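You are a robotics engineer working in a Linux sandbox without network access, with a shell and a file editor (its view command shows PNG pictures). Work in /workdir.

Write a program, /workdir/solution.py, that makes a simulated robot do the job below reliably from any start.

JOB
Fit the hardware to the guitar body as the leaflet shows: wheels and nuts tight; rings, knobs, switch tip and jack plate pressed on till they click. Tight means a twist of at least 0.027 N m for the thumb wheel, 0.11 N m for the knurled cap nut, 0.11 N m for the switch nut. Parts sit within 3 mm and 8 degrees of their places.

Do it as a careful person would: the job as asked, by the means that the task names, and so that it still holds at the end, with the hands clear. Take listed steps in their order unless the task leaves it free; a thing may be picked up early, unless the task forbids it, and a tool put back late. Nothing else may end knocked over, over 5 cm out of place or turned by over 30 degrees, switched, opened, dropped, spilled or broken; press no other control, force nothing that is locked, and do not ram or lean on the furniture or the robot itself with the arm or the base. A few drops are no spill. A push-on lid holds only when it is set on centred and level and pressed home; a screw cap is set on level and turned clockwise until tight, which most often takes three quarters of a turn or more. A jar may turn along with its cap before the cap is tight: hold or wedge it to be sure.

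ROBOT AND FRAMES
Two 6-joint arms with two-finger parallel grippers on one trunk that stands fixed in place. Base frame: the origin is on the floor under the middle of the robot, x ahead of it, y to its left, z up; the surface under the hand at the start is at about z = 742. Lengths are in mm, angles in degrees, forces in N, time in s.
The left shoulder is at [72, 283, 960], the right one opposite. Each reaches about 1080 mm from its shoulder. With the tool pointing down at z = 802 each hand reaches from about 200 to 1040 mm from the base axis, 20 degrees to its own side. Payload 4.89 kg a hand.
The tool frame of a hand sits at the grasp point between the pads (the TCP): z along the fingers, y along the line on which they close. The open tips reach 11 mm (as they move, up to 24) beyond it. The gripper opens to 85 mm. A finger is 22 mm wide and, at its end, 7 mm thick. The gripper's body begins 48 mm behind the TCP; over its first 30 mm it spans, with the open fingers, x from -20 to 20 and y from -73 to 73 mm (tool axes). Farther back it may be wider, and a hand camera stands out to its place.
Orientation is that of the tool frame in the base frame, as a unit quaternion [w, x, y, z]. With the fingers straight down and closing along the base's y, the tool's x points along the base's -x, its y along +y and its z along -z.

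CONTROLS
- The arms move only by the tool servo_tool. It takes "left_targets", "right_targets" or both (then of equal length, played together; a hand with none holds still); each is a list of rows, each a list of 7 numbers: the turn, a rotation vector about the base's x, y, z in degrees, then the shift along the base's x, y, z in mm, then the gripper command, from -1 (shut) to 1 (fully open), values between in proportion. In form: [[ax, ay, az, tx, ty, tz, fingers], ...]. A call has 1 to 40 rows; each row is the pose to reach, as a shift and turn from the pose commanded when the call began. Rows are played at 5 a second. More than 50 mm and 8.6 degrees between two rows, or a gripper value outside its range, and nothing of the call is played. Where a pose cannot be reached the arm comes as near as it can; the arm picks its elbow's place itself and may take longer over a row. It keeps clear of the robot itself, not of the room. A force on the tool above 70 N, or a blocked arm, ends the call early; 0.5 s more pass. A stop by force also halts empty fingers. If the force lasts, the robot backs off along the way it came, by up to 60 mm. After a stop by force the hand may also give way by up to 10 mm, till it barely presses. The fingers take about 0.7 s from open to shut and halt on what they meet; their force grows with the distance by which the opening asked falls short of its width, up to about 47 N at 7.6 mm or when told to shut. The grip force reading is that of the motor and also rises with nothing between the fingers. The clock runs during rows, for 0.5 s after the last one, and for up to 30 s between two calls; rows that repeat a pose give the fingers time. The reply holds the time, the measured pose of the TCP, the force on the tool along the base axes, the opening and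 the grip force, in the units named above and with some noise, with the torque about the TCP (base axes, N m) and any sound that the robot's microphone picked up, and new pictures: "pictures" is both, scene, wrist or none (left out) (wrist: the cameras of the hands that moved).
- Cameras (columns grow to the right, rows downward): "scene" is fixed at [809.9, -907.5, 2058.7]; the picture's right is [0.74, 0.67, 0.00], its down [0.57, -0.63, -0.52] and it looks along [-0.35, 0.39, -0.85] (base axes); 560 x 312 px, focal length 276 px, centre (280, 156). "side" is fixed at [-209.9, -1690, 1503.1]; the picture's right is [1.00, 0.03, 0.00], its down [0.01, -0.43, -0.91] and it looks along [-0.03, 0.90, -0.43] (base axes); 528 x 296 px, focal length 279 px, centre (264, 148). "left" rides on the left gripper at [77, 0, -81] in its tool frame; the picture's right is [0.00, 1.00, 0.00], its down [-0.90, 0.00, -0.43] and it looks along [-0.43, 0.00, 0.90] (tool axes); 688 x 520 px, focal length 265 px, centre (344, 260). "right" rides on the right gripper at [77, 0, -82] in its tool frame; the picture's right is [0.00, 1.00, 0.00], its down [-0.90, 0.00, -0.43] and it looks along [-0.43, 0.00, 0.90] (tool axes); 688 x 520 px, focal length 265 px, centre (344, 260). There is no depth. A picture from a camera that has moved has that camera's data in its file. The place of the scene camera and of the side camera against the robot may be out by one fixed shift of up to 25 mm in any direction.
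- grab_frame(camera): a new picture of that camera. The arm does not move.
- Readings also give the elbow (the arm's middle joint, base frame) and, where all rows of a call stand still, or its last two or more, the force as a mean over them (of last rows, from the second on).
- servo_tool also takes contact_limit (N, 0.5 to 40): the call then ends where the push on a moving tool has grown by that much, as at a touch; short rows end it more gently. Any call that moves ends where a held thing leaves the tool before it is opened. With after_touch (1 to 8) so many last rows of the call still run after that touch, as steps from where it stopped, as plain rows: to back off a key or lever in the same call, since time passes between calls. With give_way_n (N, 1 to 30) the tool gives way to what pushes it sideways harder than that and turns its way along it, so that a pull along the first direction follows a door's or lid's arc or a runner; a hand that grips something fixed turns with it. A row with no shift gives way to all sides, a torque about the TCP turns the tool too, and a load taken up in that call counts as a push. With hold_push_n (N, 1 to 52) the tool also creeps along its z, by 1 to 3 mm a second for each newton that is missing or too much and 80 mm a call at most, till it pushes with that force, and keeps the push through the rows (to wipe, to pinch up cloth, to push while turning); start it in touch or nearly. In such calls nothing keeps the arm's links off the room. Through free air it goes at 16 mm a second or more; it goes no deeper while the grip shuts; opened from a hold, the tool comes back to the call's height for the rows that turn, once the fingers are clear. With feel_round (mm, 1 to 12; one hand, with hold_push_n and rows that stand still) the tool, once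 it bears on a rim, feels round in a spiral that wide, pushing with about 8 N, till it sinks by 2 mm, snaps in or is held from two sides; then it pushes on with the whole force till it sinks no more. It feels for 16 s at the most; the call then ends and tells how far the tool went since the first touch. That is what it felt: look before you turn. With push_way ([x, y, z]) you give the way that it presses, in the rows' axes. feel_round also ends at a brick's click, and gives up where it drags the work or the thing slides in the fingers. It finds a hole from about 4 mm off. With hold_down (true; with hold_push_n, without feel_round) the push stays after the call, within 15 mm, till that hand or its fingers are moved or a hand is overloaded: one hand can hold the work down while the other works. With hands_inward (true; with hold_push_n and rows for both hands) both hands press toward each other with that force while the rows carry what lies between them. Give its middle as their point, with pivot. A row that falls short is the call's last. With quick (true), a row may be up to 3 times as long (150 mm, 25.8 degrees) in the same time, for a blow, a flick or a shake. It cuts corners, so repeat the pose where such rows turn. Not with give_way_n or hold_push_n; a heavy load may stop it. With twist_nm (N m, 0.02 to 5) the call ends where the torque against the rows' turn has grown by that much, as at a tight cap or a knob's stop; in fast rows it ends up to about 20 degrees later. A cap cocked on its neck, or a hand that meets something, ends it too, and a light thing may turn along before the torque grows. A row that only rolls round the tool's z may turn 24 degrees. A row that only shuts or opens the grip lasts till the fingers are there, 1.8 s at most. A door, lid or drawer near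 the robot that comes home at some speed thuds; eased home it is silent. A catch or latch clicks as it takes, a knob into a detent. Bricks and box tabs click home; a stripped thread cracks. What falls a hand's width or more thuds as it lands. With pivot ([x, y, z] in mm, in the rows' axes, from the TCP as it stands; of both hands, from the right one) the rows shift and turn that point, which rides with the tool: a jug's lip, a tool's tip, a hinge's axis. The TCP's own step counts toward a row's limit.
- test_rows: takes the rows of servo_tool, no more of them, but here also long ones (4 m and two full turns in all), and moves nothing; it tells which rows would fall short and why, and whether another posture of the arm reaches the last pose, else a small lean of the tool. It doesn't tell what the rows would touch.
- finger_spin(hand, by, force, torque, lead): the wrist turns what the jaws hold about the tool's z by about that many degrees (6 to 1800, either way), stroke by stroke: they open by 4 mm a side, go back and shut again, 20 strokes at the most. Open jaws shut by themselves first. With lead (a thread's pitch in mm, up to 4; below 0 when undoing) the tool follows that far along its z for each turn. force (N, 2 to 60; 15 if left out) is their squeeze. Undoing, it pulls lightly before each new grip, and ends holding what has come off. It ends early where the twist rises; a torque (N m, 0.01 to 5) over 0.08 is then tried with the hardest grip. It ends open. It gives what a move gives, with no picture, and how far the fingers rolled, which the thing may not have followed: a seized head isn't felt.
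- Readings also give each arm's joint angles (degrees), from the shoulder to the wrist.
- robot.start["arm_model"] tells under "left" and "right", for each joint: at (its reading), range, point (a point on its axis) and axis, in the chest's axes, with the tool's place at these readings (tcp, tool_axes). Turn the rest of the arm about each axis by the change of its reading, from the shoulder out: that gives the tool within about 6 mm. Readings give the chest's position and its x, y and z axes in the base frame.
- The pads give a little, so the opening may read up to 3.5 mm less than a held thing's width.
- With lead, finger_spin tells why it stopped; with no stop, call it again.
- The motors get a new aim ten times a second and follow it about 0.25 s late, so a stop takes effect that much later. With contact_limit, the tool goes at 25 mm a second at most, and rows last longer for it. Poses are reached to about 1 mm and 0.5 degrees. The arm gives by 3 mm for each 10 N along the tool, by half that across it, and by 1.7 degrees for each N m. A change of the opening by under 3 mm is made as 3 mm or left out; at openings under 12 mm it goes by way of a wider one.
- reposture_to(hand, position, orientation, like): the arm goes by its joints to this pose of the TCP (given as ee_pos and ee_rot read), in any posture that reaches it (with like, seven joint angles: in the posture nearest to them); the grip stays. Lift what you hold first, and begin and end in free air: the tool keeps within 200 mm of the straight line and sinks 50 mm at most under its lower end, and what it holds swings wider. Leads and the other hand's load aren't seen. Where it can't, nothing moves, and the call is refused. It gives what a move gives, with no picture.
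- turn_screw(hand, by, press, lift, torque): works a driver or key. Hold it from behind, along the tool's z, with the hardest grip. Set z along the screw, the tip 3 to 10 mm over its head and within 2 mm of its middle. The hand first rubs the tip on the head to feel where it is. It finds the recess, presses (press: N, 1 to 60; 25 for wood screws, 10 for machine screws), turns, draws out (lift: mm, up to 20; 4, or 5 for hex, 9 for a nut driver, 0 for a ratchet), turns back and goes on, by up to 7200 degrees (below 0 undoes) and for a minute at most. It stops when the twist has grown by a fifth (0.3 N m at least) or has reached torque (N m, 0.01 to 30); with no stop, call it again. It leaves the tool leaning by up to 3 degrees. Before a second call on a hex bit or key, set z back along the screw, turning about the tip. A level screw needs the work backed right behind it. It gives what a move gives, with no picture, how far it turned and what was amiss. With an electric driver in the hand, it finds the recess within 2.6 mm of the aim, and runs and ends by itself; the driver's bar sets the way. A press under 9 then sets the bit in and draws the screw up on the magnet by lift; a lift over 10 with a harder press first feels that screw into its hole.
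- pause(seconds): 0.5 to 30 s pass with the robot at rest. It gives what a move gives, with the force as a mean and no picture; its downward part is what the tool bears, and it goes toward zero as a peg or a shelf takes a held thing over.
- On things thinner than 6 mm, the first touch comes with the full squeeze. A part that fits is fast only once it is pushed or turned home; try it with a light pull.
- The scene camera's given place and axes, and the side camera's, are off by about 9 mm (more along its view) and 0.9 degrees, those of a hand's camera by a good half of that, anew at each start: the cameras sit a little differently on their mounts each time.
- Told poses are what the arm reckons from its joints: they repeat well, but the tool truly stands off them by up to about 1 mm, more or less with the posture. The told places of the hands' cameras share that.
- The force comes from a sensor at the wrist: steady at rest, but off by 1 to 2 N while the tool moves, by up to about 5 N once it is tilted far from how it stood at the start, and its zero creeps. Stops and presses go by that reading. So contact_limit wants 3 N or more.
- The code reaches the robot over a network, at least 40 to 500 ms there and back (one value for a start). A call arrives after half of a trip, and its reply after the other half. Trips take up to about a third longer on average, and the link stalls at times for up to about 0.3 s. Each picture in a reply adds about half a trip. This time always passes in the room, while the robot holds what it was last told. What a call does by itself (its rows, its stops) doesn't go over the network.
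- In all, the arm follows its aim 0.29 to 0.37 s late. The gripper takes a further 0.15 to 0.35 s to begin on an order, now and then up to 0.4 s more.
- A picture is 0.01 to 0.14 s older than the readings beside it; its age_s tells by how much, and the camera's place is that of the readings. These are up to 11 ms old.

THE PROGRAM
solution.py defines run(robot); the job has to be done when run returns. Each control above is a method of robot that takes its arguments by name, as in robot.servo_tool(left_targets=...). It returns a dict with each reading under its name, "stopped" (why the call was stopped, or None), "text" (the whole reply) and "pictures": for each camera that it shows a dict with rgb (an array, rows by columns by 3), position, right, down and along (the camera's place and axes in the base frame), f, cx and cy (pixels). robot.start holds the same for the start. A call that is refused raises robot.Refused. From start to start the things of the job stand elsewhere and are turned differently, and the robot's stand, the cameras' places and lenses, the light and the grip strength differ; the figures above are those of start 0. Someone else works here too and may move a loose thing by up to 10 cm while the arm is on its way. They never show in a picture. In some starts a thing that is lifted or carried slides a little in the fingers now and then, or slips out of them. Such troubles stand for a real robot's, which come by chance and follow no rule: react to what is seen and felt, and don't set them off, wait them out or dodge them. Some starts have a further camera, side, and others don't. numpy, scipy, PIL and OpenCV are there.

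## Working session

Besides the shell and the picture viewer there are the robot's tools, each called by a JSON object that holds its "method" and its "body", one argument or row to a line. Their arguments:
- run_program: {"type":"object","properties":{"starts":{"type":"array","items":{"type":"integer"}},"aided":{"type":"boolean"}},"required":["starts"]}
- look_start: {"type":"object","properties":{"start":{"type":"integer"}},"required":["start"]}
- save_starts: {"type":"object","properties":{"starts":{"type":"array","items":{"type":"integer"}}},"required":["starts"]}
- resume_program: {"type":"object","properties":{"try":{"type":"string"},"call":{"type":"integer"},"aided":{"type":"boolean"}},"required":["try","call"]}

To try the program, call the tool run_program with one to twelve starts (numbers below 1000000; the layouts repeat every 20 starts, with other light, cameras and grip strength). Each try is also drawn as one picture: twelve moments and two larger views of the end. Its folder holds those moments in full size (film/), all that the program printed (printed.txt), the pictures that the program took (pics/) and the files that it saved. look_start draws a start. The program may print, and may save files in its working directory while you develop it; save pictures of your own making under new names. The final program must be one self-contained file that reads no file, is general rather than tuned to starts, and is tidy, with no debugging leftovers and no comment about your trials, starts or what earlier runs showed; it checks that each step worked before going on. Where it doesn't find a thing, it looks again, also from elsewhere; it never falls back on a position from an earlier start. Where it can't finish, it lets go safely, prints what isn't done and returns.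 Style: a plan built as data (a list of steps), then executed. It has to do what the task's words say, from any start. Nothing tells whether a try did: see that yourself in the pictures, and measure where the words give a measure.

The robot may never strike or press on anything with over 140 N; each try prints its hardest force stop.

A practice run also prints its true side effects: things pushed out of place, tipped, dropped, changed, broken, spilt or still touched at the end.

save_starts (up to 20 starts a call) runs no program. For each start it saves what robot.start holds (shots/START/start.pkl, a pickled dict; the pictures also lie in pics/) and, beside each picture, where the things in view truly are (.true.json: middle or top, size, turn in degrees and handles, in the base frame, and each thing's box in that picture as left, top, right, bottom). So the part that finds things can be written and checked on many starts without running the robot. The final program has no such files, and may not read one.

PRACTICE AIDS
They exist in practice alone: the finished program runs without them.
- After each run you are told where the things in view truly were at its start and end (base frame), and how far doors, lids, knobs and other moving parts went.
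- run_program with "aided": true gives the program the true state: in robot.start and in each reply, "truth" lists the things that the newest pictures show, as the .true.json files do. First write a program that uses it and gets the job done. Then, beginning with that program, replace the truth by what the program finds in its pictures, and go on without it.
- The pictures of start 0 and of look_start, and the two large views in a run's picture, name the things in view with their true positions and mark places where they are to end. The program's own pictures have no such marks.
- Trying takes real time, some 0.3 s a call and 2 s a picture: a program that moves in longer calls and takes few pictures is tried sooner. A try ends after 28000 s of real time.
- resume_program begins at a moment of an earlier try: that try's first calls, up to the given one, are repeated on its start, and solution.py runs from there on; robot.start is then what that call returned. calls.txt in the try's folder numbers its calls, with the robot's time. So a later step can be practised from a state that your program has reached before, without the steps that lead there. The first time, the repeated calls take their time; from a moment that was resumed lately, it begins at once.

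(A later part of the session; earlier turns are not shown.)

{"method": "run_program", "body": {
  "starts": [600,602,605,608,609,616,617,618],
  "aided": true
}}

```text
start 600: the program ran to its end; ended at 942 s after 302 calls; force stops 0; side effects: none; picture: runs/019_start600/film.png
truly, at the start (base frame, mm): white pickup middle [871.0, 343.0, 755.0], turned 14.0 degrees; black pickup middle [569.0, 362.0, 769.0], turned -46.0 degrees; wide silver pickup middle [482.0, 201.0, 762.0], turned -6.0 degrees; guitar bridge middle [602.0, 256.0, 768.0], turned 4.0 degrees; tailpiece middle [552.0, 253.0, 769.0], turned 4.0 degrees; switch washer middle [587.0, -412.0, 763.0], turned -86.0 degrees; narrow pickup ring middle [792.0, 328.0, 765.0], turned 4.0 degrees; narrow pickup ring middle [734.0, 325.0, 765.0], turned 4.0 degrees; wide pickup ring middle [668.0, 321.0, 765.0], turned 4.0 degrees; thumb wheel middle [579.0, -287.0, 765.0], turned -86.0 degrees; knurled cap nut middle [641.0, -283.0, 770.0], turned -86.0 degrees; thumb wheel middle [583.0, -350.0, 765.0], turned -86.0 degrees; knurled cap nut middle [645.0, -346.0, 770.0], turned -86.0 degrees; black knob middle [704.0, -279.0, 770.0], turned -86.0 degrees; black knob middle [708.0, -342.0, 770.0], turned -86.0 degrees; cream knob middle [767.0, -275.0, 770.0], turned -86.0 degrees
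truly, at the end (base frame, mm): black pickup middle [569.0, 362.0, 769.0], turned -46.0 degrees; wide silver pickup middle [482.0, 201.0, 761.0], turned -6.0 degrees; guitar bridge middle [619.0, 243.0, 765.0], turned 17.0 degrees; tailpiece middle [676.0, 90.0, 806.0], turned -86.0 degrees; switch washer middle [612.0, -122.0, 797.0], turned -51.0 degrees; narrow pickup ring middle [792.0, 328.0, 765.0], turned 4.0 degrees; narrow pickup ring middle [734.0, 325.0, 765.0], turned 4.0 degrees; wide pickup ring middle [668.0, 321.0, 765.0], turned 4.0 degrees; black knob middle [704.0, -279.0, 770.0], turned -86.0 degrees; black knob middle [708.0, -342.0, 770.0], turned -86.0 degrees; cream knob middle [767.0, -275.0, 770.0], turned -86.0 degrees; cream knob middle [771.0, -338.0, 770.0], turned -86.0 degrees; switch nut middle [612.0, -122.0, 800.0], turned -142.0 degrees; switch tip middle [712.0, -404.0, 770.0], turned -86.0 degrees; jack plate middle [881.0, -329.0, 751.0], turned 55.0 degrees; guitar body middle [684.0, -43.0, 787.0], turned -87.0 degrees
0 troubles; ok

start 602: the program ran to its end; ended at 1116 s after 381 calls; force stops 1, the hardest at 70 N; side effects: none; picture: runs/019_start602/film.png
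truly, at the start (base frame, mm): white pickup middle [586.0, 306.0, 761.0], turned -83.0 degrees; black pickup middle [474.0, 185.0, 748.0], turned 4.0 degrees; wide silver pickup middle [760.0, 182.0, 761.0], turned 66.0 degrees; guitar bridge middle [598.0, 202.0, 760.0], turned 1.0 degrees; tailpiece middle [550.0, 202.0, 761.0], turned 1.0 degrees; switch washer middle [553.0, -437.0, 756.0], turned -89.0 degrees; narrow pickup ring middle [783.0, 263.0, 757.0], turned 1.0 degrees; narrow pickup ring middle [728.0, 262.0, 757.0], turned 1.0 degrees; wide pickup ring middle [664.0, 262.0, 757.0], turned 1.0 degrees; thumb wheel middle [551.0, -316.0, 757.0], turned -89.0 degrees; knurled cap nut middle [611.0, -316.0, 762.0], turned -89.0 degrees; thumb wheel middle [552.0, -377.0, 757.0], turned -89.0 degrees; knurled cap nut middle [612.0, -376.0, 762.0], turned -89.0 degrees; black knob middle [671.0, -315.0, 763.0], turned -89.0 degrees; black knob middle [672.0, -375.0, 763.0], turned -89.0 degrees; cream knob middle [732.0, -314.0, 763.0], turned -89.0 degrees
truly, at the end (base frame, mm): white pickup middle [586.0, 306.0, 761.0], turned -83.0 degrees; black pickup middle [474.0, 185.0, 748.0], turned 4.0 degrees; wide silver pickup middle [760.0, 182.0, 761.0], turned 66.0 degrees; guitar bridge middle [662.0, 0.0, 795.0], turned -89.0 degrees; tailpiece middle [661.0, 40.0, 797.0], turned 91.0 degrees; switch washer middle [590.0, -160.0, 788.0], turned -5.0 degrees; narrow pickup ring middle [783.0, 263.0, 757.0], turned 1.0 degrees; narrow pickup ring middle [728.0, 262.0, 757.0], turned 1.0 degrees; wide pickup ring middle [664.0, 268.0, 757.0], turned 1.0 degrees; knurled cap nut middle [611.0, -316.0, 762.0], turned -89.0 degrees; black knob middle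 [671.0, -315.0, 763.0], turned -89.0 degrees; cream knob middle [732.0, -314.0, 763.0], turned -89.0 degrees; switch nut middle [590.0, -160.0, 792.0], turned -31.0 degrees; jack plate middle [611.0, -498.0, 744.0], turned -135.0 degrees; guitar body middle [662.0, -88.0, 779.0], turned -89.0 degrees; large work board middle [663.0, -83.0, 750.0], turned -89.0 degrees
0 troubles; ok

start 605: the program ran to its end; ended at 993 s after 363 calls; force stops 1, the hardest at 79 N; side effects: none; picture: runs/019_start605/film.png
truly, at the start (base frame, mm): white pickup middle [771.0, -426.0, 762.0], turned -156.0 degrees; black pickup middle [654.0, -345.0, 767.0], turned 102.0 degrees; wide silver pickup middle [543.0, -138.0, 760.0], turned -30.0 degrees; guitar bridge middle [608.0, -246.0, 766.0], turned -38.0 degrees; tailpiece middle [570.0, -216.0, 767.0], turned -38.0 degrees; switch washer middle [167.0, -720.0, 762.0], turned -128.0 degrees; narrow pickup ring middle [793.0, -315.0, 763.0], turned -38.0 degrees; narrow pickup ring middle [748.0, -281.0, 763.0], turned -38.0 degrees; wide pickup ring middle [698.0, -241.0, 763.0], turned -38.0 degrees; thumb wheel middle [242.0, -624.0, 763.0], turned -128.0 degrees; knurled cap nut middle [290.0, -662.0, 768.0], turned -128.0 degrees; thumb wheel middle [204.0, -672.0, 763.0], turned -128.0 degrees; knurled cap nut middle [252.0, -709.0, 768.0], turned -128.0 degrees; black knob middle [338.0, -699.0, 768.0], turned -128.0 degrees; black knob middle [300.0, -747.0, 768.0], turned -128.0 degrees; cream knob middle [348.0, -784.0, 768.0], turned -128.0 degrees
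truly, at the end (base frame, mm): white pickup middle [771.0, -426.0, 762.0], turned -156.0 degrees; black pickup middle [654.0, -345.0, 767.0], turned 102.0 degrees; wide silver pickup middle [543.0, -138.0, 760.0], turned -30.0 degrees; guitar bridge middle [531.0, -445.0, 802.0], turned -128.0 degrees; tailpiece middle [555.0, -414.0, 803.0], turned -128.0 degrees; switch washer middle [289.0, -849.0, 755.0], turned -77.0 degrees; narrow pickup ring middle [793.0, -315.0, 763.0], turned -38.0 degrees; narrow pickup ring middle [748.0, -281.0, 763.0], turned -38.0 degrees; wide pickup ring middle [698.0, -241.0, 763.0], turned -38.0 degrees; jack plate middle [382.0, -833.0, 763.0], turned 130.0 degrees; body hardware leaflet middle [678.0, -669.0, 921.0], turned -128.0 degrees; large work board middle [478.0, -512.0, 755.0], turned -128.0 degrees; guitar body middle [475.0, -515.0, 785.0], turned -128.0 degrees
3 troubles; ok

start 608: the program ran to its end; ended at 1202 s after 400 calls; force stops 0; side effects: none; picture: runs/019_start608/film.png
truly, at the start (base frame, mm): white pickup middle [821.0, 235.0, 758.0], turned 105.0 degrees; black pickup middle [890.0, 326.0, 745.0], turned 107.0 degrees; wide silver pickup middle [709.0, 209.0, 758.0], turned 3.0 degrees; guitar bridge middle [639.0, 250.0, 757.0], turned 3.0 degrees; tailpiece middle [590.0, 247.0, 758.0], turned 3.0 degrees; switch washer middle [619.0, -398.0, 752.0], turned -87.0 degrees; narrow pickup ring middle [824.0, 319.0, 754.0], turned 3.0 degrees; narrow pickup ring middle [768.0, 316.0, 754.0], turned 3.0 degrees; wide pickup ring middle [703.0, 313.0, 754.0], turned 3.0 degrees; thumb wheel middle [612.0, -277.0, 754.0], turned -87.0 degrees; knurled cap nut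 middle [673.0, -273.0, 759.0], turned -87.0 degrees; thumb wheel middle [616.0, -337.0, 754.0], turned -87.0 degrees; knurled cap nut middle [676.0, -334.0, 759.0], turned -87.0 degrees; black knob middle [734.0, -270.0, 759.0], turned -87.0 degrees; black knob middle [737.0, -331.0, 759.0], turned -87.0 degrees; cream knob middle [795.0, -267.0, 759.0], turned -87.0 degrees
truly, at the end (base frame, mm): white pickup middle [821.0, 235.0, 758.0], turned 105.0 degrees; black pickup middle [890.0, 326.0, 745.0], turned 107.0 degrees; wide silver pickup middle [706.0, 209.0, 758.0], turned 2.0 degrees; guitar bridge middle [712.0, 49.0, 793.0], turned -87.0 degrees; tailpiece middle [709.0, 88.0, 794.0], turned -87.0 degrees; switch washer middle [608.0, -225.0, 746.0], turned 29.0 degrees; narrow pickup ring middle [824.0, 319.0, 754.0], turned 3.0 degrees; narrow pickup ring middle [768.0, 324.0, 751.0], turned 3.0 degrees; wide pickup ring middle [703.0, 313.0, 754.0], turned 3.0 degrees; thumb wheel middle [612.0, -277.0, 754.0], turned -87.0 degrees; thumb wheel middle [616.0, -337.0, 754.0], turned -87.0 degrees; knurled cap nut middle [676.0, -334.0, 759.0], turned -87.0 degrees; black knob middle [734.0, -270.0, 759.0], turned -87.0 degrees; cream knob middle [795.0, -267.0, 759.0], turned -87.0 degrees; switch nut middle [680.0, -395.0, 754.0], turned -87.0 degrees; jack plate middle [844.0, -347.0, 754.0], turned -106.0 degrees
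2 troubles; ok

start 609: the program ran to its end; ended at 1390 s after 492 calls; force stops 0; side effects: none; picture: runs/019_start609/film.png
truly, at the start (base frame, mm): white pickup middle [815.0, 259.0, 765.0], turned 5.0 degrees; black pickup middle [888.0, 337.0, 752.0], turned -55.0 degrees; wide silver pickup middle [717.0, 233.0, 765.0], turned -51.0 degrees; guitar bridge middle [622.0, 288.0, 764.0], turned 5.0 degrees; tailpiece middle [573.0, 284.0, 765.0], turned 5.0 degrees; switch washer middle [623.0, -367.0, 759.0], turned -85.0 degrees; narrow pickup ring middle [806.0, 364.0, 761.0], turned 5.0 degrees; narrow pickup ring middle [750.0, 359.0, 761.0], turned 5.0 degrees; wide pickup ring middle [685.0, 353.0, 761.0], turned 5.0 degrees; thumb wheel middle [612.0, -244.0, 761.0], turned -85.0 degrees; knurled cap nut middle [674.0, -239.0, 766.0], turned -85.0 degrees; thumb wheel middle [618.0, -305.0, 761.0], turned -85.0 degrees; knurled cap nut middle [679.0, -300.0, 766.0], turned -85.0 degrees; black knob middle [735.0, -234.0, 766.0], turned -85.0 degrees; black knob middle [740.0, -295.0, 766.0], turned -85.0 degrees; cream knob middle [796.0, -228.0, 766.0], turned -85.0 degrees
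truly, at the end (base frame, mm): white pickup middle [815.0, 259.0, 765.0], turned 5.0 degrees; black pickup middle [888.0, 337.0, 752.0], turned -55.0 degrees; wide silver pickup middle [717.0, 233.0, 765.0], turned -51.0 degrees; guitar bridge middle [701.0, 86.0, 800.0], turned -85.0 degrees; tailpiece middle [697.0, 126.0, 802.0], turned 95.0 degrees; switch washer middle [641.0, -83.0, 792.0], turned 5.0 degrees; narrow pickup ring middle [806.0, 364.0, 761.0], turned 5.0 degrees; narrow pickup ring middle [750.0, 359.0, 761.0], turned 5.0 degrees; wide pickup ring middle [685.0, 353.0, 761.0], turned 5.0 degrees; switch nut middle [641.0, -84.0, 796.0], turned -43.0 degrees; jack plate middle [668.0, -436.0, 748.0], turned 55.0 degrees; guitar body middle [709.0, -4.0, 783.0], turned -85.0 degrees; large work board middle [710.0, 2.0, 753.0], turned -85.0 degrees; folded red t-shirt middle [424.0, 610.0, 768.0], turned -84.0 degrees; folded red t-shirt middle [441.0, 617.0, 748.0], turned -86.0 degrees; body hardware leaflet middle [957.0, 15.0, 928.0], turned -84.0 degrees
0 troubles; ok

start 616: the program ran to its end; ended at 798 s after 277 calls; force stops 0; side effects: none; picture: runs/019_start616/film.png
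truly, at the start (base frame, mm): white pickup middle [926.0, 251.0, 754.0], turned -165.0 degrees; black pickup middle [822.0, 250.0, 768.0], turned -89.0 degrees; wide silver pickup middle [720.0, 229.0, 768.0], turned 6.0 degrees; guitar bridge middle [645.0, 268.0, 767.0], turned 6.0 degrees; tailpiece middle [595.0, 262.0, 768.0], turned 6.0 degrees; switch washer middle [660.0, -405.0, 762.0], turned -84.0 degrees; narrow pickup ring middle [833.0, 349.0, 764.0], turned 6.0 degrees; narrow pickup ring middle [775.0, 343.0, 764.0], turned 6.0 degrees; wide pickup ring middle [708.0, 336.0, 764.0], turned 6.0 degrees; thumb wheel middle [646.0, -279.0, 764.0], turned -84.0 degrees; knurled cap nut middle [709.0, -272.0, 769.0], turned -84.0 degrees; thumb wheel middle [653.0, -342.0, 764.0], turned -84.0 degrees; black knob middle [772.0, -266.0, 769.0], turned -84.0 degrees; cream knob middle [835.0, -259.0, 769.0], turned -84.0 degrees; cream knob middle [841.0, -322.0, 769.0], turned -84.0 degrees; switch nut middle [723.0, -398.0, 764.0], turned -84.0 degrees
truly, at the end (base frame, mm): white pickup middle [926.0, 251.0, 754.0], turned -165.0 degrees; black pickup middle [822.0, 250.0, 768.0], turned -89.0 degrees; wide silver pickup middle [720.0, 229.0, 768.0], turned 6.0 degrees; guitar bridge middle [732.0, 63.0, 804.0], turned 96.0 degrees; tailpiece middle [596.0, 258.0, 768.0], turned 6.0 degrees; switch washer middle [672.0, -112.0, 796.0], turned 14.0 degrees; narrow pickup ring middle [833.0, 349.0, 764.0], turned 6.0 degrees; narrow pickup ring middle [775.0, 343.0, 764.0], turned 6.0 degrees; wide pickup ring middle [708.0, 336.0, 764.0], turned 6.0 degrees; knurled cap nut middle [709.0, -272.0, 769.0], turned -84.0 degrees; black knob middle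 [772.0, -266.0, 769.0], turned -84.0 degrees; cream knob middle [835.0, -259.0, 769.0], turned -84.0 degrees; switch nut middle [672.0, -112.0, 800.0], turned 7.0 degrees; jack plate middle [695.0, -441.0, 764.0], turned 105.0 degrees; guitar body middle [740.0, -29.0, 786.0], turned -84.0 degrees; large work board middle [741.0, -25.0, 756.0], turned -84.0 degrees
0 troubles; ok

start 617: the program ran to its end; ended at 1254 s after 448 calls; force stops 0; side effects: none; picture: runs/019_start617/film.png
truly, at the start (base frame, mm): white pickup middle [732.0, 234.0, 768.0], turned -116.0 degrees; black pickup middle [947.0, 266.0, 755.0], turned -116.0 degrees; wide silver pickup middle [808.0, 412.0, 755.0], turned 108.0 degrees; guitar bridge middle [675.0, 279.0, 767.0], turned -6.0 degrees; tailpiece middle [626.0, 284.0, 768.0], turned -6.0 degrees; switch washer middle [555.0, -372.0, 763.0], turned -96.0 degrees; narrow pickup ring middle [872.0, 320.0, 764.0], turned -6.0 degrees; narrow pickup ring middle [815.0, 325.0, 764.0], turned -6.0 degrees; wide pickup ring middle [750.0, 332.0, 764.0], turned -6.0 degrees; thumb wheel middle [567.0, -248.0, 764.0], turned -96.0 degrees; knurled cap nut middle [629.0, -254.0, 769.0], turned -96.0 degrees; thumb wheel middle [561.0, -310.0, 764.0], turned -96.0 degrees; knurled cap nut middle [622.0, -316.0, 769.0], turned -96.0 degrees; black knob middle [690.0, -260.0, 769.0], turned -96.0 degrees; black knob middle [684.0, -322.0, 769.0], turned -96.0 degrees; cream knob middle [752.0, -266.0, 769.0], turned -96.0 degrees
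truly, at the end (base frame, mm): white pickup middle [732.0, 234.0, 768.0], turned -116.0 degrees; black pickup middle [947.0, 266.0, 755.0], turned -116.0 degrees; wide silver pickup middle [808.0, 412.0, 755.0], turned 108.0 degrees; guitar bridge middle [718.0, 64.0, 803.0], turned -95.0 degrees; tailpiece middle [722.0, 104.0, 805.0], turned -96.0 degrees; switch washer middle [515.0, -405.0, 756.0], turned -101.0 degrees; narrow pickup ring middle [872.0, 320.0, 764.0], turned -6.0 degrees; narrow pickup ring middle [815.0, 325.0, 764.0], turned -6.0 degrees; wide pickup ring middle [750.0, 332.0, 764.0], turned -6.0 degrees; thumb wheel middle [561.0, -310.0, 764.0], turned -96.0 degrees; switch nut middle [616.0, -378.0, 765.0], turned -96.0 degrees; jack plate middle [816.0, -436.0, 764.0], turned 75.0 degrees; folded red t-shirt middle [540.0, 628.0, 771.0], turned -94.0 degrees; folded red t-shirt middle [558.0, 632.0, 751.0], turned -97.0 degrees; large work board middle [709.0, -22.0, 756.0], turned -96.0 degrees
6 troubles; ok

start 618: the program ran to its end; ended at 1278 s after 404 calls; force stops 1, the hardest at 70 N; side effects: none; picture: runs/019_start618/film.png
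truly, at the start (base frame, mm): white pickup middle [764.0, 268.0, 760.0], turned 0.0 degrees; black pickup middle [708.0, 268.0, 760.0], turned 0.0 degrees; wide silver pickup middle [838.0, 323.0, 747.0], turned -90.0 degrees; guitar bridge middle [577.0, 314.0, 759.0], turned 0.0 degrees; tailpiece middle [528.0, 314.0, 759.0], turned 0.0 degrees; switch washer middle [519.0, -329.0, 754.0], turned -90.0 degrees; narrow pickup ring middle [764.0, 372.0, 756.0], turned 0.0 degrees; narrow pickup ring middle [708.0, 372.0, 756.0], turned 0.0 degrees; wide pickup ring middle [644.0, 372.0, 756.0], turned 0.0 degrees; thumb wheel middle [519.0, -208.0, 756.0], turned -90.0 degrees; knurled cap nut middle [580.0, -208.0, 760.0], turned -90.0 degrees; thumb wheel middle [519.0, -269.0, 756.0], turned -90.0 degrees; knurled cap nut middle [580.0, -269.0, 760.0], turned -90.0 degrees; black knob middle [641.0, -209.0, 761.0], turned -90.0 degrees; black knob middle [640.0, -269.0, 761.0], turned -90.0 degrees; cream knob middle [701.0, -209.0, 761.0], turned -90.0 degrees
truly, at the end (base frame, mm): white pickup middle [764.0, 268.0, 760.0], turned 0.0 degrees; black pickup middle [708.0, 268.0, 760.0], turned 0.0 degrees; wide silver pickup middle [838.0, 323.0, 747.0], turned -90.0 degrees; guitar bridge middle [637.0, 109.0, 794.0], turned -90.0 degrees; tailpiece middle [637.0, 148.0, 796.0], turned -91.0 degrees; switch washer middle [563.0, -52.0, 787.0], turned -104.0 degrees; narrow pickup ring middle [764.0, 372.0, 756.0], turned 0.0 degrees; narrow pickup ring middle [708.0, 372.0, 756.0], turned 0.0 degrees; wide pickup ring middle [644.0, 380.0, 753.0], turned 0.0 degrees; cream knob middle [701.0, -209.0, 761.0], turned -90.0 degrees; switch nut middle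 [563.0, -52.0, 790.0], turned 122.0 degrees; jack plate middle [776.0, -273.0, 756.0], turned 59.0 degrees; guitar body middle [636.0, 20.0, 777.0], turned -90.0 degrees; large work board middle [637.0, 24.0, 748.0], turned -90.0 degrees; folded red t-shirt middle [408.0, 656.0, 763.0], turned -89.0 degrees; folded red t-shirt middle [426.0, 662.0, 743.0], turned -92.0 degrees
2 troubles; ok
```

```bash
cd /workdir && ls && wc -l src/*.py && cat dev/x2.py && cat dev/l.sh dev/m.sh dev/build.sh
```

```text
__pycache__
dev
pics
runs
shots
solution.py
src
start0
  207 src/10_geometry.py
  126 src/20_catalogue.py
  157 src/30_arm.py
  163 src/40_view.py
   41 src/45_calibrate.py
  157 src/50_search.py
   56 src/55_relief.py
  157 src/60_bench.py
  176 src/65_locate.py
  212 src/70_grasp.py
  300 src/80_fit.py
   59 src/90_plan.py
 1811 total


# practice only: righting of long parts, dropped washer, switch nut
_R = np.random.default_rng()
def _locate(b, p):
    if p.pose is None: hunt(b, p)
    return size_up(b, p)
def _do(b, p, n=7):
    t = _S['t']
    while not p.fitted and p.attempts < n and _S['t'] - t < 500: fit(b, p)
    note('TRIAL', p.name, p.fitted, p.attempts)
def _right(b, p):
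    for k in range(3):
        g = _locate(b, p)
        if lean(p.pose) > 45: break
        arm = g.arm; take(b, p, g); T = best_spot(b, arm); lift(arm)
        Ts = [nudged(T @ turn(Z * y) @ shift(z=20) @ turn(X * s * 60) @ shift(z=-20), Z * _R.uniform(18, 30)) for y in (0, 45, -45, 90) for s in (1, -1)]
        b.travel(arm, max(Ts, key=lambda T: min(arm.slack(T), 50) + 10 * min(hand_room(b.relief(), arm, T, (40,), 8), 0)), 8)
        p.put(arm.tool @ arm.hold, False); arm.part = None; arm.set_fingers(35); arm.follow([arm.aim @ shift(z=-40)], 30)
    note('TRIAL', p.name, 'lies', p.pose is not None and lean(p.pose))
    _do(b, p)
def _washer(b):
    p = b.parts[13]; g = _locate(b, p); arm = g.arm; take(b, p, g); lift(arm)
    goal = b.place(p.step, 31) @ placing(b, b.relief(), arm, p, arm.hold) @ inverse(arm.hold)
    if _R.random() < .3: b.travel(arm, nudged(goal, b.body[:3, :3] @ (28, -30, -10)), 8)
    else: path = b.route(arm, goal, 8); arm.follow(path[:3 + int(len(path) * .5 * _R.random())], 20, rest=1)
    p.put(arm.tool @ arm.hold, False); arm.part = None; arm.set_fingers(arm.width + 12)
    _do(b, p)
    if p.fitted: _do(b, b.parts[14], 3)
def run(robot):
    b = Bench(robot); find_body(b); take_stock(b)
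    PLAN[3] = b.parts[3].step = PLAN[3]._replace(rests=2, seat=2)
    for f in (lambda: _right(b, b.parts[0]), lambda: _right(b, b.parts[3]), lambda: _washer(b)):
        try: f()
        except Exception as e: note('TRIAL', repr(e), __import__('traceback').format_exc()[-400:]); recover(b)
    print('ok')
# l.sh run [from] [to]: notes only
grep -v '^  \. ' /workdir/runs/$1/log.txt | awk -v a=${2:-0} -v b=${3:-99999} '{t=$1+0} t>=a&&t<=b' | sed -e 's/ cpu[0-9]*//' -e 's/np.float64//g' -e 's/array//g' -e "s/'//g" -e 's/  */ /g' -e 's/the twist at the wrist rose to the torque asked for/TW/' | cut -c1-${4:-170}
# m.sh run from to: all lines
awk -v a=$2 -v b=$3 '{if($1=="."){if($2+0>0)t=$2+0}else t=$1+0} t>=a&&t<=b' /workdir/runs/$1/log.txt | sed -e 's/ cpu[0-9]*//' -e 's/np.float64//g' -e "s/'//g" -e 's/  */ /g' -e 's/the force on the tool changed by as much as was asked.*/TOUCH/' -e 's/\[ /[/g' | cut -c1-${4:-170}
cd /workdir; cat src/*.py $* dev/hook.py > solution.py; python3 -m py_compile solution.py
```

```bash
cd /workdir && for s in 600 602 605 608; do echo "=== $s"; grep -E "TRIAL|slid|TROUBLE|force|Force" runs/019_start$s/printed.txt | cut -c1-170 | head -30; done
```

```text
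=== 600
=== 602
=== 605
=== 608
```

```bash
cd /workdir && cat src/10_geometry.py src/20_catalogue.py src/30_arm.py
```

```text
"""Fits the hardware to the guitar body in the order of the leaflet.

Things are found by laying the edges of simple solid models on the hand cameras' pictures.
Lengths are in mm and angles in degrees; a pose is a 4 x 4 matrix.
"""
import contextlib
import copy
import functools
import itertools
from collections import namedtuple

import cv2
import numpy as np
from scipy.interpolate import CubicSpline
from scipy.optimize import least_squares
from scipy.spatial.transform import Rotation

# ---------------------------------------------------------------- poses

X, Y, Z = np.eye(3)
FINGERS_DOWN = np.diag([-1.0, 1.0, -1.0, 1.0])


def pose(rotation=None, position=(0, 0, 0)):
    out = np.eye(4)
    if rotation is not None:
        out[:3, :3] = rotation
    out[:3, 3] = position
    return out


def shift(x=0.0, y=0.0, z=0.0):
    return pose(None, (x, y, z))


def scaling(scale):
    return pose(scale * np.eye(3))


def turn(vector):
    """The pose that turns about a rotation vector."""
    return pose(cv2.Rodrigues(np.radians(np.asarray(vector, float)))[0])


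def turn_between(start, end):
    return Rotation.from_matrix(end[:3, :3] @ start[:3, :3].T).as_rotvec(degrees=True)


def nudged(start, move=(0, 0, 0), spin=(0, 0, 0)):
    """The pose moved along, and turned in its place about, the outer frame's axes."""
    return pose(turn(spin)[:3, :3] @ start[:3, :3], start[:3, 3] + move)


def inverse(frame):
    return pose(frame[:3, :3].T, -frame[:3, :3].T @ frame[:3, 3])


def apply(frame, points):
    return np.asarray(points) @ frame[:3, :3].T + frame[:3, 3]


def length(vectors):
    return np.sqrt(np.sum(np.square(vectors), axis=-1))


def unit(vectors):
    return vectors / np.maximum(length(vectors), 1e-9)[..., None]


def angle(a, b):
    return np.degrees(np.arccos(np.clip(unit(a) @ unit(b), -1, 1)))


def heading(frame):
    return np.degrees(np.arctan2(frame[1, 0] - frame[0, 1], frame[0, 0] + frame[1, 1]))


def lean(frame):
    return angle(frame[:3, 2], Z)


# ---------------------------------------------------------------- solid models

class Prism(namedtuple('Prism', 'half_x half_y corner low high x y hollow')):
    """A rounded rectangle drawn out along z: a block, a cylinder, or a hole of that form."""

    @property
    def bounds(self):
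        return np.array([(self.x - self.half_x, self.y - self.half_y, self.low),
                         (self.x + self.half_x, self.y + self.half_y, self.high)])

    def distance(self, points):
        """About how far the points lie outside (below zero: inside)."""
        dx = np.abs(points[..., 0] - self.x) - (self.half_x - self.corner)
        dy = np.abs(points[..., 1] - self.y) - (self.half_y - self.corner)
        side = (np.sqrt(np.maximum(dx, 0) ** 2 + np.maximum(dy, 0) ** 2)
                + np.minimum(np.maximum(dx, dy), 0) - self.corner)
        return np.maximum(side, np.maximum(self.low - points[..., 2], points[..., 2] - self.high))

    def rim(self, spacing):
        """Points round the cross-section, and the outward normals there."""
        core = np.array([self.half_x, self.half_y]) - self.corner
        points, normals = [], []
        signs = np.array([(1, 1), (-1, 1), (-1, -1), (1, -1), (1, 1)])
        for k in range(4):
            count = max(int(round(self.corner * np.pi / 2 / spacing)), 1 if core.max() > 0 else 3)
            around = (k + (np.arange(count) + 0.5) / count) * np.pi / 2
            out = np.c_[np.cos(around), np.sin(around)]
            points.append(core * signs[k] + self.corner * out)
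            normals.append(out)
            side = core * (signs[k + 1] - signs[k])
            count = int(round(length(side) / spacing))
            out = (signs[k] + signs[k + 1]) / 2
            points.append(core * signs[k] + self.corner * out + np.outer(np.arange(count) + 0.5, side) / max(count, 1))
            normals.append(np.tile(out, (count, 1)))
        return np.vstack(points) + (self.x, self.y), np.vstack(normals)

    @functools.lru_cache(None)
    def corners(self):
        """A few points whose hull is about the prism."""
        around = np.radians([90 * quarter + step for quarter in range(4) for step in (0.01, 22.5, 45, 67.5, 89.99)])
        out = np.c_[np.cos(around), np.sin(around)]
        ring = np.sign(out) * (self.half_x - self.corner, self.half_y - self.corner) + self.corner * out
        return np.array([(x + self.x, y + self.y, z) for x, y in ring for z in (self.low, self.high)])

    def flanks(self, eye, spacing):
        """Points on the two upright lines along which the prism is seen edge-on."""
        core = np.array([self.half_x, self.half_y]) - self.corner
        eye = eye[:2] - (self.x, self.y)
        count = int((self.high - self.low) / spacing)
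        heights = self.low + (np.arange(count) + 0.5) / max(count, 1) * (self.high - self.low)
        lines = [np.empty((0, 3))]
        for sx, sy in itertools.product((1, -1), repeat=2):
            towards = eye - core * (sx, sy)
            reach = np.hypot(*towards)
            if count and reach > self.corner + 1:
                for way in (1, -1):
                    around = np.arctan2(towards[1], towards[0]) + way * np.arccos(self.corner / reach)
                    out = np.array([np.cos(around), np.sin(around)])
                    if out[0] * sx >= 0 and out[1] * sy >= 0:
                        foot = core * (sx, sy) + self.corner * out + (self.x, self.y)
                        lines.append(np.c_[np.tile(foot, (count, 1)), heights])
        return np.vstack(lines)


def block(size_x, size_y, corner, low, high, x=0.0, y=0.0, hollow=False):
    return Prism(size_x / 2, size_y / 2, min(corner, size_x / 2, size_y / 2), low, high, x, y, hollow)


def disc(diameter, low, high, x=0.0, y=0.0, hollow=False):
    return block(diameter, diameter, diameter, low, high, x, y, hollow)


class Solid:
    """Prisms less the hollow ones, with the edges that a camera sees of them."""

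    def __init__(self, prisms, scale=1.0, spacing=1.5):
        self.prisms = [Prism(*(scale * v for v in p[:7]), p.hollow) for p in prisms]
        self.filled = [p for p in self.prisms if not p.hollow]
        self.spacing = spacing
        points, tangents, normals, facing = [], [], [], []
        for prism in self.prisms:
            rim, out = prism.rim(spacing)
            flat = np.zeros(len(rim))
            for height, way in ((prism.low, -1), (prism.high, 1)):
                points.append(np.c_[rim, flat + height])
                tangents.append(np.c_[-out[:, 1], out[:, 0], flat])
                normals.append(np.c_[out, flat] * (-1 if prism.hollow else 1))
                facing.append(flat + way)
        self.points, self.tangents, self.normals, self.facing = map(
            np.concatenate, (points, tangents, normals, facing))
        self.middle = (self.points.min(0) + self.points.max(0)) / 2
        self.radius = length(self.points - self.middle).max()

    def distance(self, points):
        out = np.min([p.distance(points) for p in self.filled], axis=0)
        for prism in self.prisms:
            if prism.hollow:
                out = np.maximum(out, -prism.distance(points))
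        return out

    def hides(self, points, eye):
        """Which of the points the solid hides from the eye, all in its own frame."""
        rays = eye - points + 1e-6
        hidden = np.zeros(len(points), bool)
        for prism in self.filled:
            crossings = (prism.bounds[:, None] - points) / rays
            enter, leave = np.maximum(crossings.min(0).max(1), 0), crossings.max(0).min(1)
            near = (leave > enter + 1e-3) & ~hidden
            if near.any():
                steps = enter[near, None] + (leave - enter)[near, None] * (0.1, 0.3, 0.5, 0.7, 0.9)
                hidden[near] = (self.distance(points[near, None] + steps[..., None] * rays[near, None]) < -0.12).any(1)
        return hidden

    def edges(self, eye):
        """Points on the edges in sight, their tangents, and which of them lie on the outline."""
        towards = eye - self.points
        wall = np.sum(towards * self.normals, axis=1) > 0
        face = towards[:, 2] * self.facing > 0
        keep = wall | face
        flanks = np.vstack([p.flanks(eye, self.spacing) for p in self.filled])
        points = np.vstack([self.points[keep], flanks])
        tangents = np.vstack([self.tangents[keep], np.tile(Z, (len(flanks), 1))])
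        outline = np.r_[(wall ^ face)[keep], np.ones(len(flanks), bool)]
        keep = ~self.hides(points, eye)
        return points[keep], tangents[keep], outline[keep]



# ---------------------------------------------------------------- the things, at scale 1

USUAL_SCALE = 0.96
BODY_OUTLINE = [
    (28.6, -163.2), (39.0, -172.2), (50.1, -184.0), (62.1, -193.7), (80.7, -198.7), (101.7, -194.3),
    (118.9, -180.2), (130.8, -158.6), (133.9, -134.7), (130.3, -109.8), (121.4, -85.8), (110.7, -60.1),
    (104.8, -38.3), (103.4, -20.7), (106.3, 0.1), (115.1, 25.3), (128.9, 52.0), (142.8, 80.8), (149.4, 105.8),
    (151.4, 129.5), (148.7, 158.7), (138.6, 180.1), (122.3, 191.1), (101.4, 195.2), (80.4, 191.3), (58.5, 182.5),
    (37.0, 176.0), (12.3, 173.3), (-12.5, 176.2), (-36.3, 183.0), (-60.0, 191.4), (-87.2, 196.3), (-111.8, 191.1),
    (-130.7, 178.2), (-144.3, 155.5), (-151.5, 126.4), (-152.5, 98.4), (-146.6, 70.4), (-133.6, 43.0),
    (-118.0, 21.3), (-106.5, 1.8), (-102.0, -18.7), (-104.0, -39.3), (-111.8, -61.9), (-116.9, -86.0),
    (-111.8, -108.7), (-99.2, -122.6), (-80.9, -129.2), (-62.3, -132.6), (-48.0, -139.1), (-37.2, -149.1),
    (-28.6, -154.2)]
NECK_POCKET = [(-28.5, -91.5), (28.5, -91.5)]
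BODY_THICKNESS = 42
CAVITIES = [block(71.6, 39.6, 3.3, -16, 0, 0, 48), block(71.6, 19.6, 10, -16, 0, 0, -12),
            block(71.6, 19.6, 10, -16, 0, 0, -66), disc(17.8, -16, 0, -86, 157)]


@functools.lru_cache(None)
def body_loops():
    """The edges of the body's top as closed chains of points: the outline, then the cavities."""
    knots = np.r_[0, np.cumsum(length(np.diff(BODY_OUTLINE, axis=0)))]
    curve = CubicSpline(knots, BODY_OUTLINE)(np.arange(0, knots[-1], 3))
    corners = np.array([BODY_OUTLINE[-1], *NECK_POCKET, BODY_OUTLINE[0]])
    pocket = [np.linspace(a, b, 20, endpoint=False) for a, b in zip(corners, corners[1:])]
    loops = [np.vstack([curve, *pocket])] + [cavity.rim(1.5)[0] for cavity in CAVITIES]
    return [np.c_[loop, np.zeros(len(loop))] for loop in loops]


def pins(places, *steps):
    """Stepped pins, each step a (diameter, top), standing at the places."""
    lows = [0] + [top for _, top in steps]
    return [[disc(diameter, low, top, x, y) for (diameter, top), low in zip(steps, lows)] for x, y in places]


STUDS, POSTS, SWITCH = [(-41, 137), (41, 137)], [(-37, 95), (37, 95)], (-79, -78)
INNER_POTS, OUTER_POTS = [(-88, 98), (-88, 50)], [(-122, 122), (-124, 74)]
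BODY_PINS = (pins(STUDS, (13.5, 3.5), (7.4, 18)) + pins(POSTS, (7.3, 2), (3.3, 16.6))
             + pins(INNER_POTS + OUTER_POTS, (11, 2), (5.7, 14.1))
             + pins([SWITCH], (10.1, 7.9), (5.5, 14), (3.2, 22.2)))


class BodyModel:
    """The edges of the guitar body's top and of the pins that stand on it."""

    def __init__(self, scale=1.0):
        self.points = scale * np.vstack(body_loops())
        self.tangents = unit(np.vstack([np.roll(loop, -1, 0) - np.roll(loop, 1, 0) for loop in body_loops()]))
        self.pins = [Solid(pin, scale, 2) for pin in BODY_PINS]

    def edges(self, eye):
        own = self.points, self.tangents, np.ones(len(self.points), bool)
        return [np.concatenate(column) for column in zip(own, *(pin.edges(eye) for pin in self.pins))]


BOARD = block(340, 850, 8, -14, 0)
RAIL_HEIGHT = 7

# Corners of the board and of the body, over which a flat part juts out on both sides.
BOARD_CORNERS, BODY_CORNER = [(-163.7, -418.7, 0), (163.7, -418.7, 0), (-163.7, 418.7, 0)], (-35, -143, 0)

# The furniture keeps its size. It is given from the board's middle, with heights above the table.
TABLE = block(555, 940, 1, -1, 0, 62)
EASEL = [block(10, 110, 1, 0, 67 + 17 * k, 175 + 10 * k, y) for k in range(18) for y in (-165, -55, 55, 165)]
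NEIGHBOURS = [block(450, 300, 1, 0, 45, -160, 635), block(240, 320, 1, 0, 90, 200, 637)]

# across:  the width between the pads, which close along the part's x
# tips:    how high above the part's foot the fingertips are to be
# turns:   in how many turns about its z the part looks the same (0: in all)
# rests:   the turns about its y in which it can lie
# shade:   1 for a light part, -1 for a dark one, 0 for one that mirrors
# rack:    what it is kept on, from the part's foot
# marks:   what tells its top from its foot where the form doesn't
Kind = namedtuple('Kind', 'name prisms across tips turns rests shade rack marks', defaults=[(), ()])


def poles(*rows):
    return [disc(4, 26, 26.1, x, y) for x in rows for y in STRINGS]


def bore(diameter):
    return [disc(diameter, -0.1, 0)]


def rails(width, apart):
    return [block(width, 6, 1, -RAIL_HEIGHT, 0, 0, y) for y in (-apart / 2, apart / 2)]


def peg(foot, pin, height):
    return [disc(foot, -7, 0), disc(pin, 0, height)]


STRINGS = 10.4 * (np.arange(6) - 2.5)
NARROW_PICKUP = [block(18, 70, 9, 0, 6), block(18, 70, 9, 6, 26)]

TAILPIECE = Kind('tailpiece', [block(18, 99, 9, 0, 6.6), block(14, 60, 3, 6.6, 12.3),
                               disc(8.7, 0, 6.6, 0, -41, True), disc(8.7, 0, 6.6, 0, 41, True)],
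                 18, 1, 2, (0, 90, 109, 180), 0, rails(26, 44), [block(14, 60, 3, 12.2, 12.3)])
WHEEL = Kind('thumb wheel', [disc(16.1, 0, 5), disc(4.3, 0, 5, hollow=True)], 16.6, 0.3, 0, (0,), 0, peg(10, 3.3, 4))
BRIDGE = Kind('bridge', [block(12, 85, 4, 0, 8), block(3.3, 61, 0.5, 8, 11.5),
                         disc(4.8, 0, 8, 0, -37, True), disc(4.8, 0, 8, 0, 37, True)],
              12, 1, 2, (0, 90, 140), 0, rails(20, 44), [block(3.3, 8.4, 0.5, 11.4, 11.5, 0, y) for y in STRINGS])
CAP_NUT = Kind('cap nut', [disc(14.7, 0, 13.7), disc(8.4, 0, 10, hollow=True)],
               15.2, 7.5, 0, (0, 90, 180), 0, peg(12, 7, 8), bore(7.8))
SILVER_PICKUP = Kind('silver pickup', [block(38, 70, 2.5, 0, 6), block(37.6, 69.6, 2.5, 6, 26)],
                     38, 18.5, 2, (0, 90, 180), 0, marks=poles(-9.5, 9.5))
BLACK_PICKUP = Kind('black pickup', NARROW_PICKUP, 18, 18.5, 2, (0, 90, 180), -1, marks=poles(0))
WHITE_PICKUP = BLACK_PICKUP._replace(name='white pickup', shade=1)
WIDE_RING = Kind('wide ring', [block(50, 90, 5, 0, 5), block(39.7, 71.6, 3.3, 0, 5, hollow=True)],
                 50, 1.3, 2, (0,), 1, rails(58, 80))
NARROW_RING = Kind('narrow ring', [block(30, 90, 5, 0, 5), block(19.6, 71.6, 10, 0, 5, hollow=True)],
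                   30, 1.3, 2, (0,), 1, rails(38, 80))
JACK_PLATE = Kind('jack plate', [block(34, 34, 4, 14.5, 16.2), disc(16, 0, 14.5), disc(11, 16.2, 18.6),
                                 disc(6.4, 12, 18.6, hollow=True)], 34, 10.5, 4, (0, 58, 168), 0, [disc(25.6, -1.5, 14.5)])
WASHER = Kind('switch washer', [disc(33.6, 0, 1.6), disc(12.4, 0, 1.6, hollow=True)],
              34, -3, 0, (0,), 1, peg(24, 11, 5))
SWITCH_NUT = Kind('switch nut', [disc(18.2, 0, 5.8), disc(12.3, 0, 5.8, hollow=True)],
                  18.7, 1.8, 0, (0,), 0, peg(15, 11, 5))
SWITCH_TIP = Kind('switch tip', [disc(9.3, 0, 12.6), disc(7.6, 12.6, 15), disc(4, 0, 8, hollow=True)],
                  9.8, 3, 0, (0, 90), 0, peg(8, 3, 6))
CREAM_KNOB = Kind('cream knob', [disc(21.2, 0, 14.4), disc(6, 0, 11, hollow=True)],
                  21.4, 3, 0, (0, 90, 180), 1, peg(14, 5.7, 8), bore(6))
BLACK_KNOB = CREAM_KNOB._replace(name='black knob', shade=-1)


# ---------------------------------------------------------------- the arms

OPEN, SHUT = 85.0, 0.0


class Trouble(Exception):
    """Something did not go as it should."""


def tip_depth(width):
    """How far the fingertips reach beyond the TCP at this opening."""
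    return np.sqrt(57.15 ** 2 - (width / 2 - 5.3) ** 2) - 33.05


def hand_pieces(width):
    """The corners of the convex pieces that make up the gripper, in the tool's frame."""
    gap, tip = width / 2, tip_depth(width)
    finger = [(11, [(gap, tip), (gap + 7, tip), (gap + 7, tip - 38), (gap, tip - 38)]),
              (7.5, [(gap + 7, tip - 3), (gap + 14, tip - 11), (gap + 18, tip - 42), (gap + 7, tip - 42)]),
              (18, [(gap + 1, tip - 45), (gap + 7, tip - 42), (gap + 15, tip - 46), (24, -78), (4, -78)]),
              (14, [(gap + 7, tip - 43), (gap + 30, tip - 45), (73, -88 - gap / 3), (30, -95)])]
    palm = [(20, 20, -52), (32, 22, -70), (38, 36, -88)]
    pieces = [[(x, side * y, z) for x in (-half, half) for y, z in shape] for half, shape in finger for side in (1, -1)]
    pieces.append([(sx * x, sy * y, z) for sx in (1, -1) for sy in (1, -1) for x, y, z in palm])
    return [np.array(piece, float) for piece in pieces]


@functools.lru_cache(None)
def hand_points(width):
    """Points all over the gripper and its camera, in the tool's frame."""
    camera = np.array(list(itertools.product((50, 102), (-23, 23), (-118, -68))), float)
    flange = np.array(list(itertools.product((-38, 38), (-38, 38), (-200, -95))), float)
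    points = [np.linspace(a, b, 7) for piece in hand_pieces(width) + [camera, flange]
              for a, b in itertools.combinations(piece, 2)]
    return np.unique(np.vstack(points).round(1), axis=0)


class Arm:
    """One arm: what it last read, what it can reach, its moves, and the part it holds with its pose in the hand."""

    BALL = unit(np.array([p for p in itertools.product((-1, 0, 1), repeat=3) if any(p)], float))
    WRIST_JOINTS = np.multiply.outer((90, 62, 58), BALL)

    def __init__(self, robot, side):
        self.robot, self.side = robot, side
        model = robot.start['arm_model'][side]
        joints, across = np.array(model['point']), np.array(model['axis'][1])
        self.base = joints[0] + robot.start['chest position']
        self.offset = (joints[6] - joints[0]) @ across
        self.span = length(np.cross(joints[[3, 4]] - joints[[1, 3]], across)).sum()
        self.wrist, self.hand = np.abs(model['axis'][5:] @ (model['tcp'] - joints[5]))
        self.mount = np.eye(4)
        self.part, self.hold, self.heard = None, None, ''
        self.read(robot.start)
        self.aim, self.readings = self.tool, 1
        self.fingers = min(self.width, OPEN)

    def read(self, reply):
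        w, x, y, z = reply[self.side + '_ee_rot']
        self.tool = pose(Rotation.from_quat([x, y, z, w]).as_matrix(), reply[self.side + '_ee_pos'])
        self.force = np.array(reply[self.side + '_force'])
        self.moment = np.array(reply[self.side + '_moment'])
        self.width = reply[self.side + '_gripper_width']
        self.stopped = reply['stopped'] or ('it fell short' if 'out of reach' in reply['text'] else None)
        self.heard += str(reply.get('heard') or '')
        note('read', self, reply)  # dev

    def posture(self, tool):
        """For a pose of the tool: the wrist's three joints, and the angle of the last."""
        last = tool[:3, 3] - self.hand * tool[:3, 2]
        x, y, _ = last - self.base
        bearing = np.arctan2(y, x) - np.arcsin(self.offset / max(np.hypot(x, y), 200))
        across = np.array([-np.sin(bearing), np.cos(bearing), 0])
        link = unit(np.cross(tool[:3, 2], across))
        middle = last - self.wrist * link
        roll = np.degrees(np.arctan2(link @ tool[:3, 1], -link @ tool[:3, 0]))
        return np.array([middle - self.offset * across, middle, last]), roll

    def slack(self, tool):
        """About how many mm the pose lies inside the arm's reach."""
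        joints, roll = self.posture(tool)
        first = joints[0] - self.base
        inner = length(first[:2]) + 0.55 * min(first[2], 160) - 177
        return min(self.span - 6 - length(first), inner, 10 * (168 - abs(roll)))

    def body_points(self, tool, width):
        wrist = self.posture(tool)[0][:, None] + self.WRIST_JOINTS
        return np.vstack([apply(tool, hand_points(round(width))), *wrist])

    def turning(self, start, end, count):
        """Orientations from start to end, the way round that the last joint allows."""
        axis = np.cross(start[:3, 2], end[:3, 2])
        swing = unit(axis) * angle(start[:3, 2], end[:3, 2])
        twist = heading(inverse(turn(swing) @ start) @ end)
        twist += 360 * round((self.posture(end)[1] - self.posture(start)[1] - twist) / 360)
        count = max(count, int((abs(twist) + length(swing)) / 8) + 1)
        return [turn(swing * t) @ start @ turn(Z * twist * t) for t in np.linspace(0, 1, count + 1)]

    def follow(self, path, stride=40.0, rest=0, **options):
        """Moves through the poses and rests some rows at the last; tells why it stopped early, if it did."""
        poses = []
        for start, end in zip([self.aim, *path], path):
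            move, spin = end[:3, 3] - start[:3, 3], turn_between(start, end)
            count = int(max(length(move) / stride, length(spin) / 8.3)) + 1
            poses += [nudged(start, move * k / count, spin * k / count) for k in range(1, count + 1)]
        poses += poses[-1:] * rest
        while poses:
            rows = []
            for target in poses[:40]:
                spin = turn_between(self.aim, target)
                if length(spin) > 160 or rows and length(spin - rows[-1][:3]) > 8.5:
                    break
                rows.append([*spin, *(target - self.aim)[:3, 3], 2 * self.fingers / OPEN - 1])
            self.read(self.robot.servo_tool(**{self.side + '_targets': np.round(rows, 4).tolist()}, **options))
            self.track(poses[len(rows) - 1], options)
            self.check_grip()
            poses = [] if self.stopped else poses[len(rows):]
        return self.stopped

    def track(self, target, options):
        """Keeps up with the commanded pose, which the rows count from and the readings scatter around."""
        if 'hold_push_n' in options:
            target = nudged(target, Z * (self.tool[2, 3] - 0.3 * self.force[2] - target[2, 3]))
            self.aim = nudged(target, (self.tool - target)[:3, 3] * (1, 1, 0)) if 'feel_round' in options else target
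            self.readings = 1
            return
        move, spin = (self.tool - target)[:3, 3], turn_between(target, self.tool)
        self.readings = 1 if self.stopped or length(move) > 2 or length(spin) > 1.5 else min(self.readings + 1, 8)
        self.aim = nudged(target, move / self.readings, spin / self.readings)

    def check_grip(self):
        if self.part and ('left the tool' in (self.stopped or '') or self.width < 5):
            part, self.part = self.part, None
            part.last_seen = apply(self.tool @ self.hold, part.shape.middle)
            raise Trouble(f'the {part.name} slipped out of the hand')

    def move_by(self, move, **options):
        return self.follow([nudged(self.aim, move)], **options)

    def set_fingers(self, width):
        self.fingers = float(np.clip(width, SHUT, OPEN))
        self.follow([self.aim], rest=2)

    def push_down(self, force, **options):
        self.follow([self.aim], rest=7, hold_push_n=force, push_way=[0, 0, -1], **options)

    def spin(self, by, torque):
        """Turns what is between the jaws clockwise; tells how far, and whether the twist rose to the torque."""
        reply = self.robot.finger_spin(hand=self.side, by=by, force=18, torque=torque, lead=0.3)
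        self.read(reply)
        self.aim, self.readings, self.fingers = self.tool, 1, self.width
        return reply.get('fingers rolled', 0), 'twist' in (self.stopped or '')

    def look(self):
        return View(self.robot.grab_frame(camera=self.side)['pictures'][self.side], self)
```

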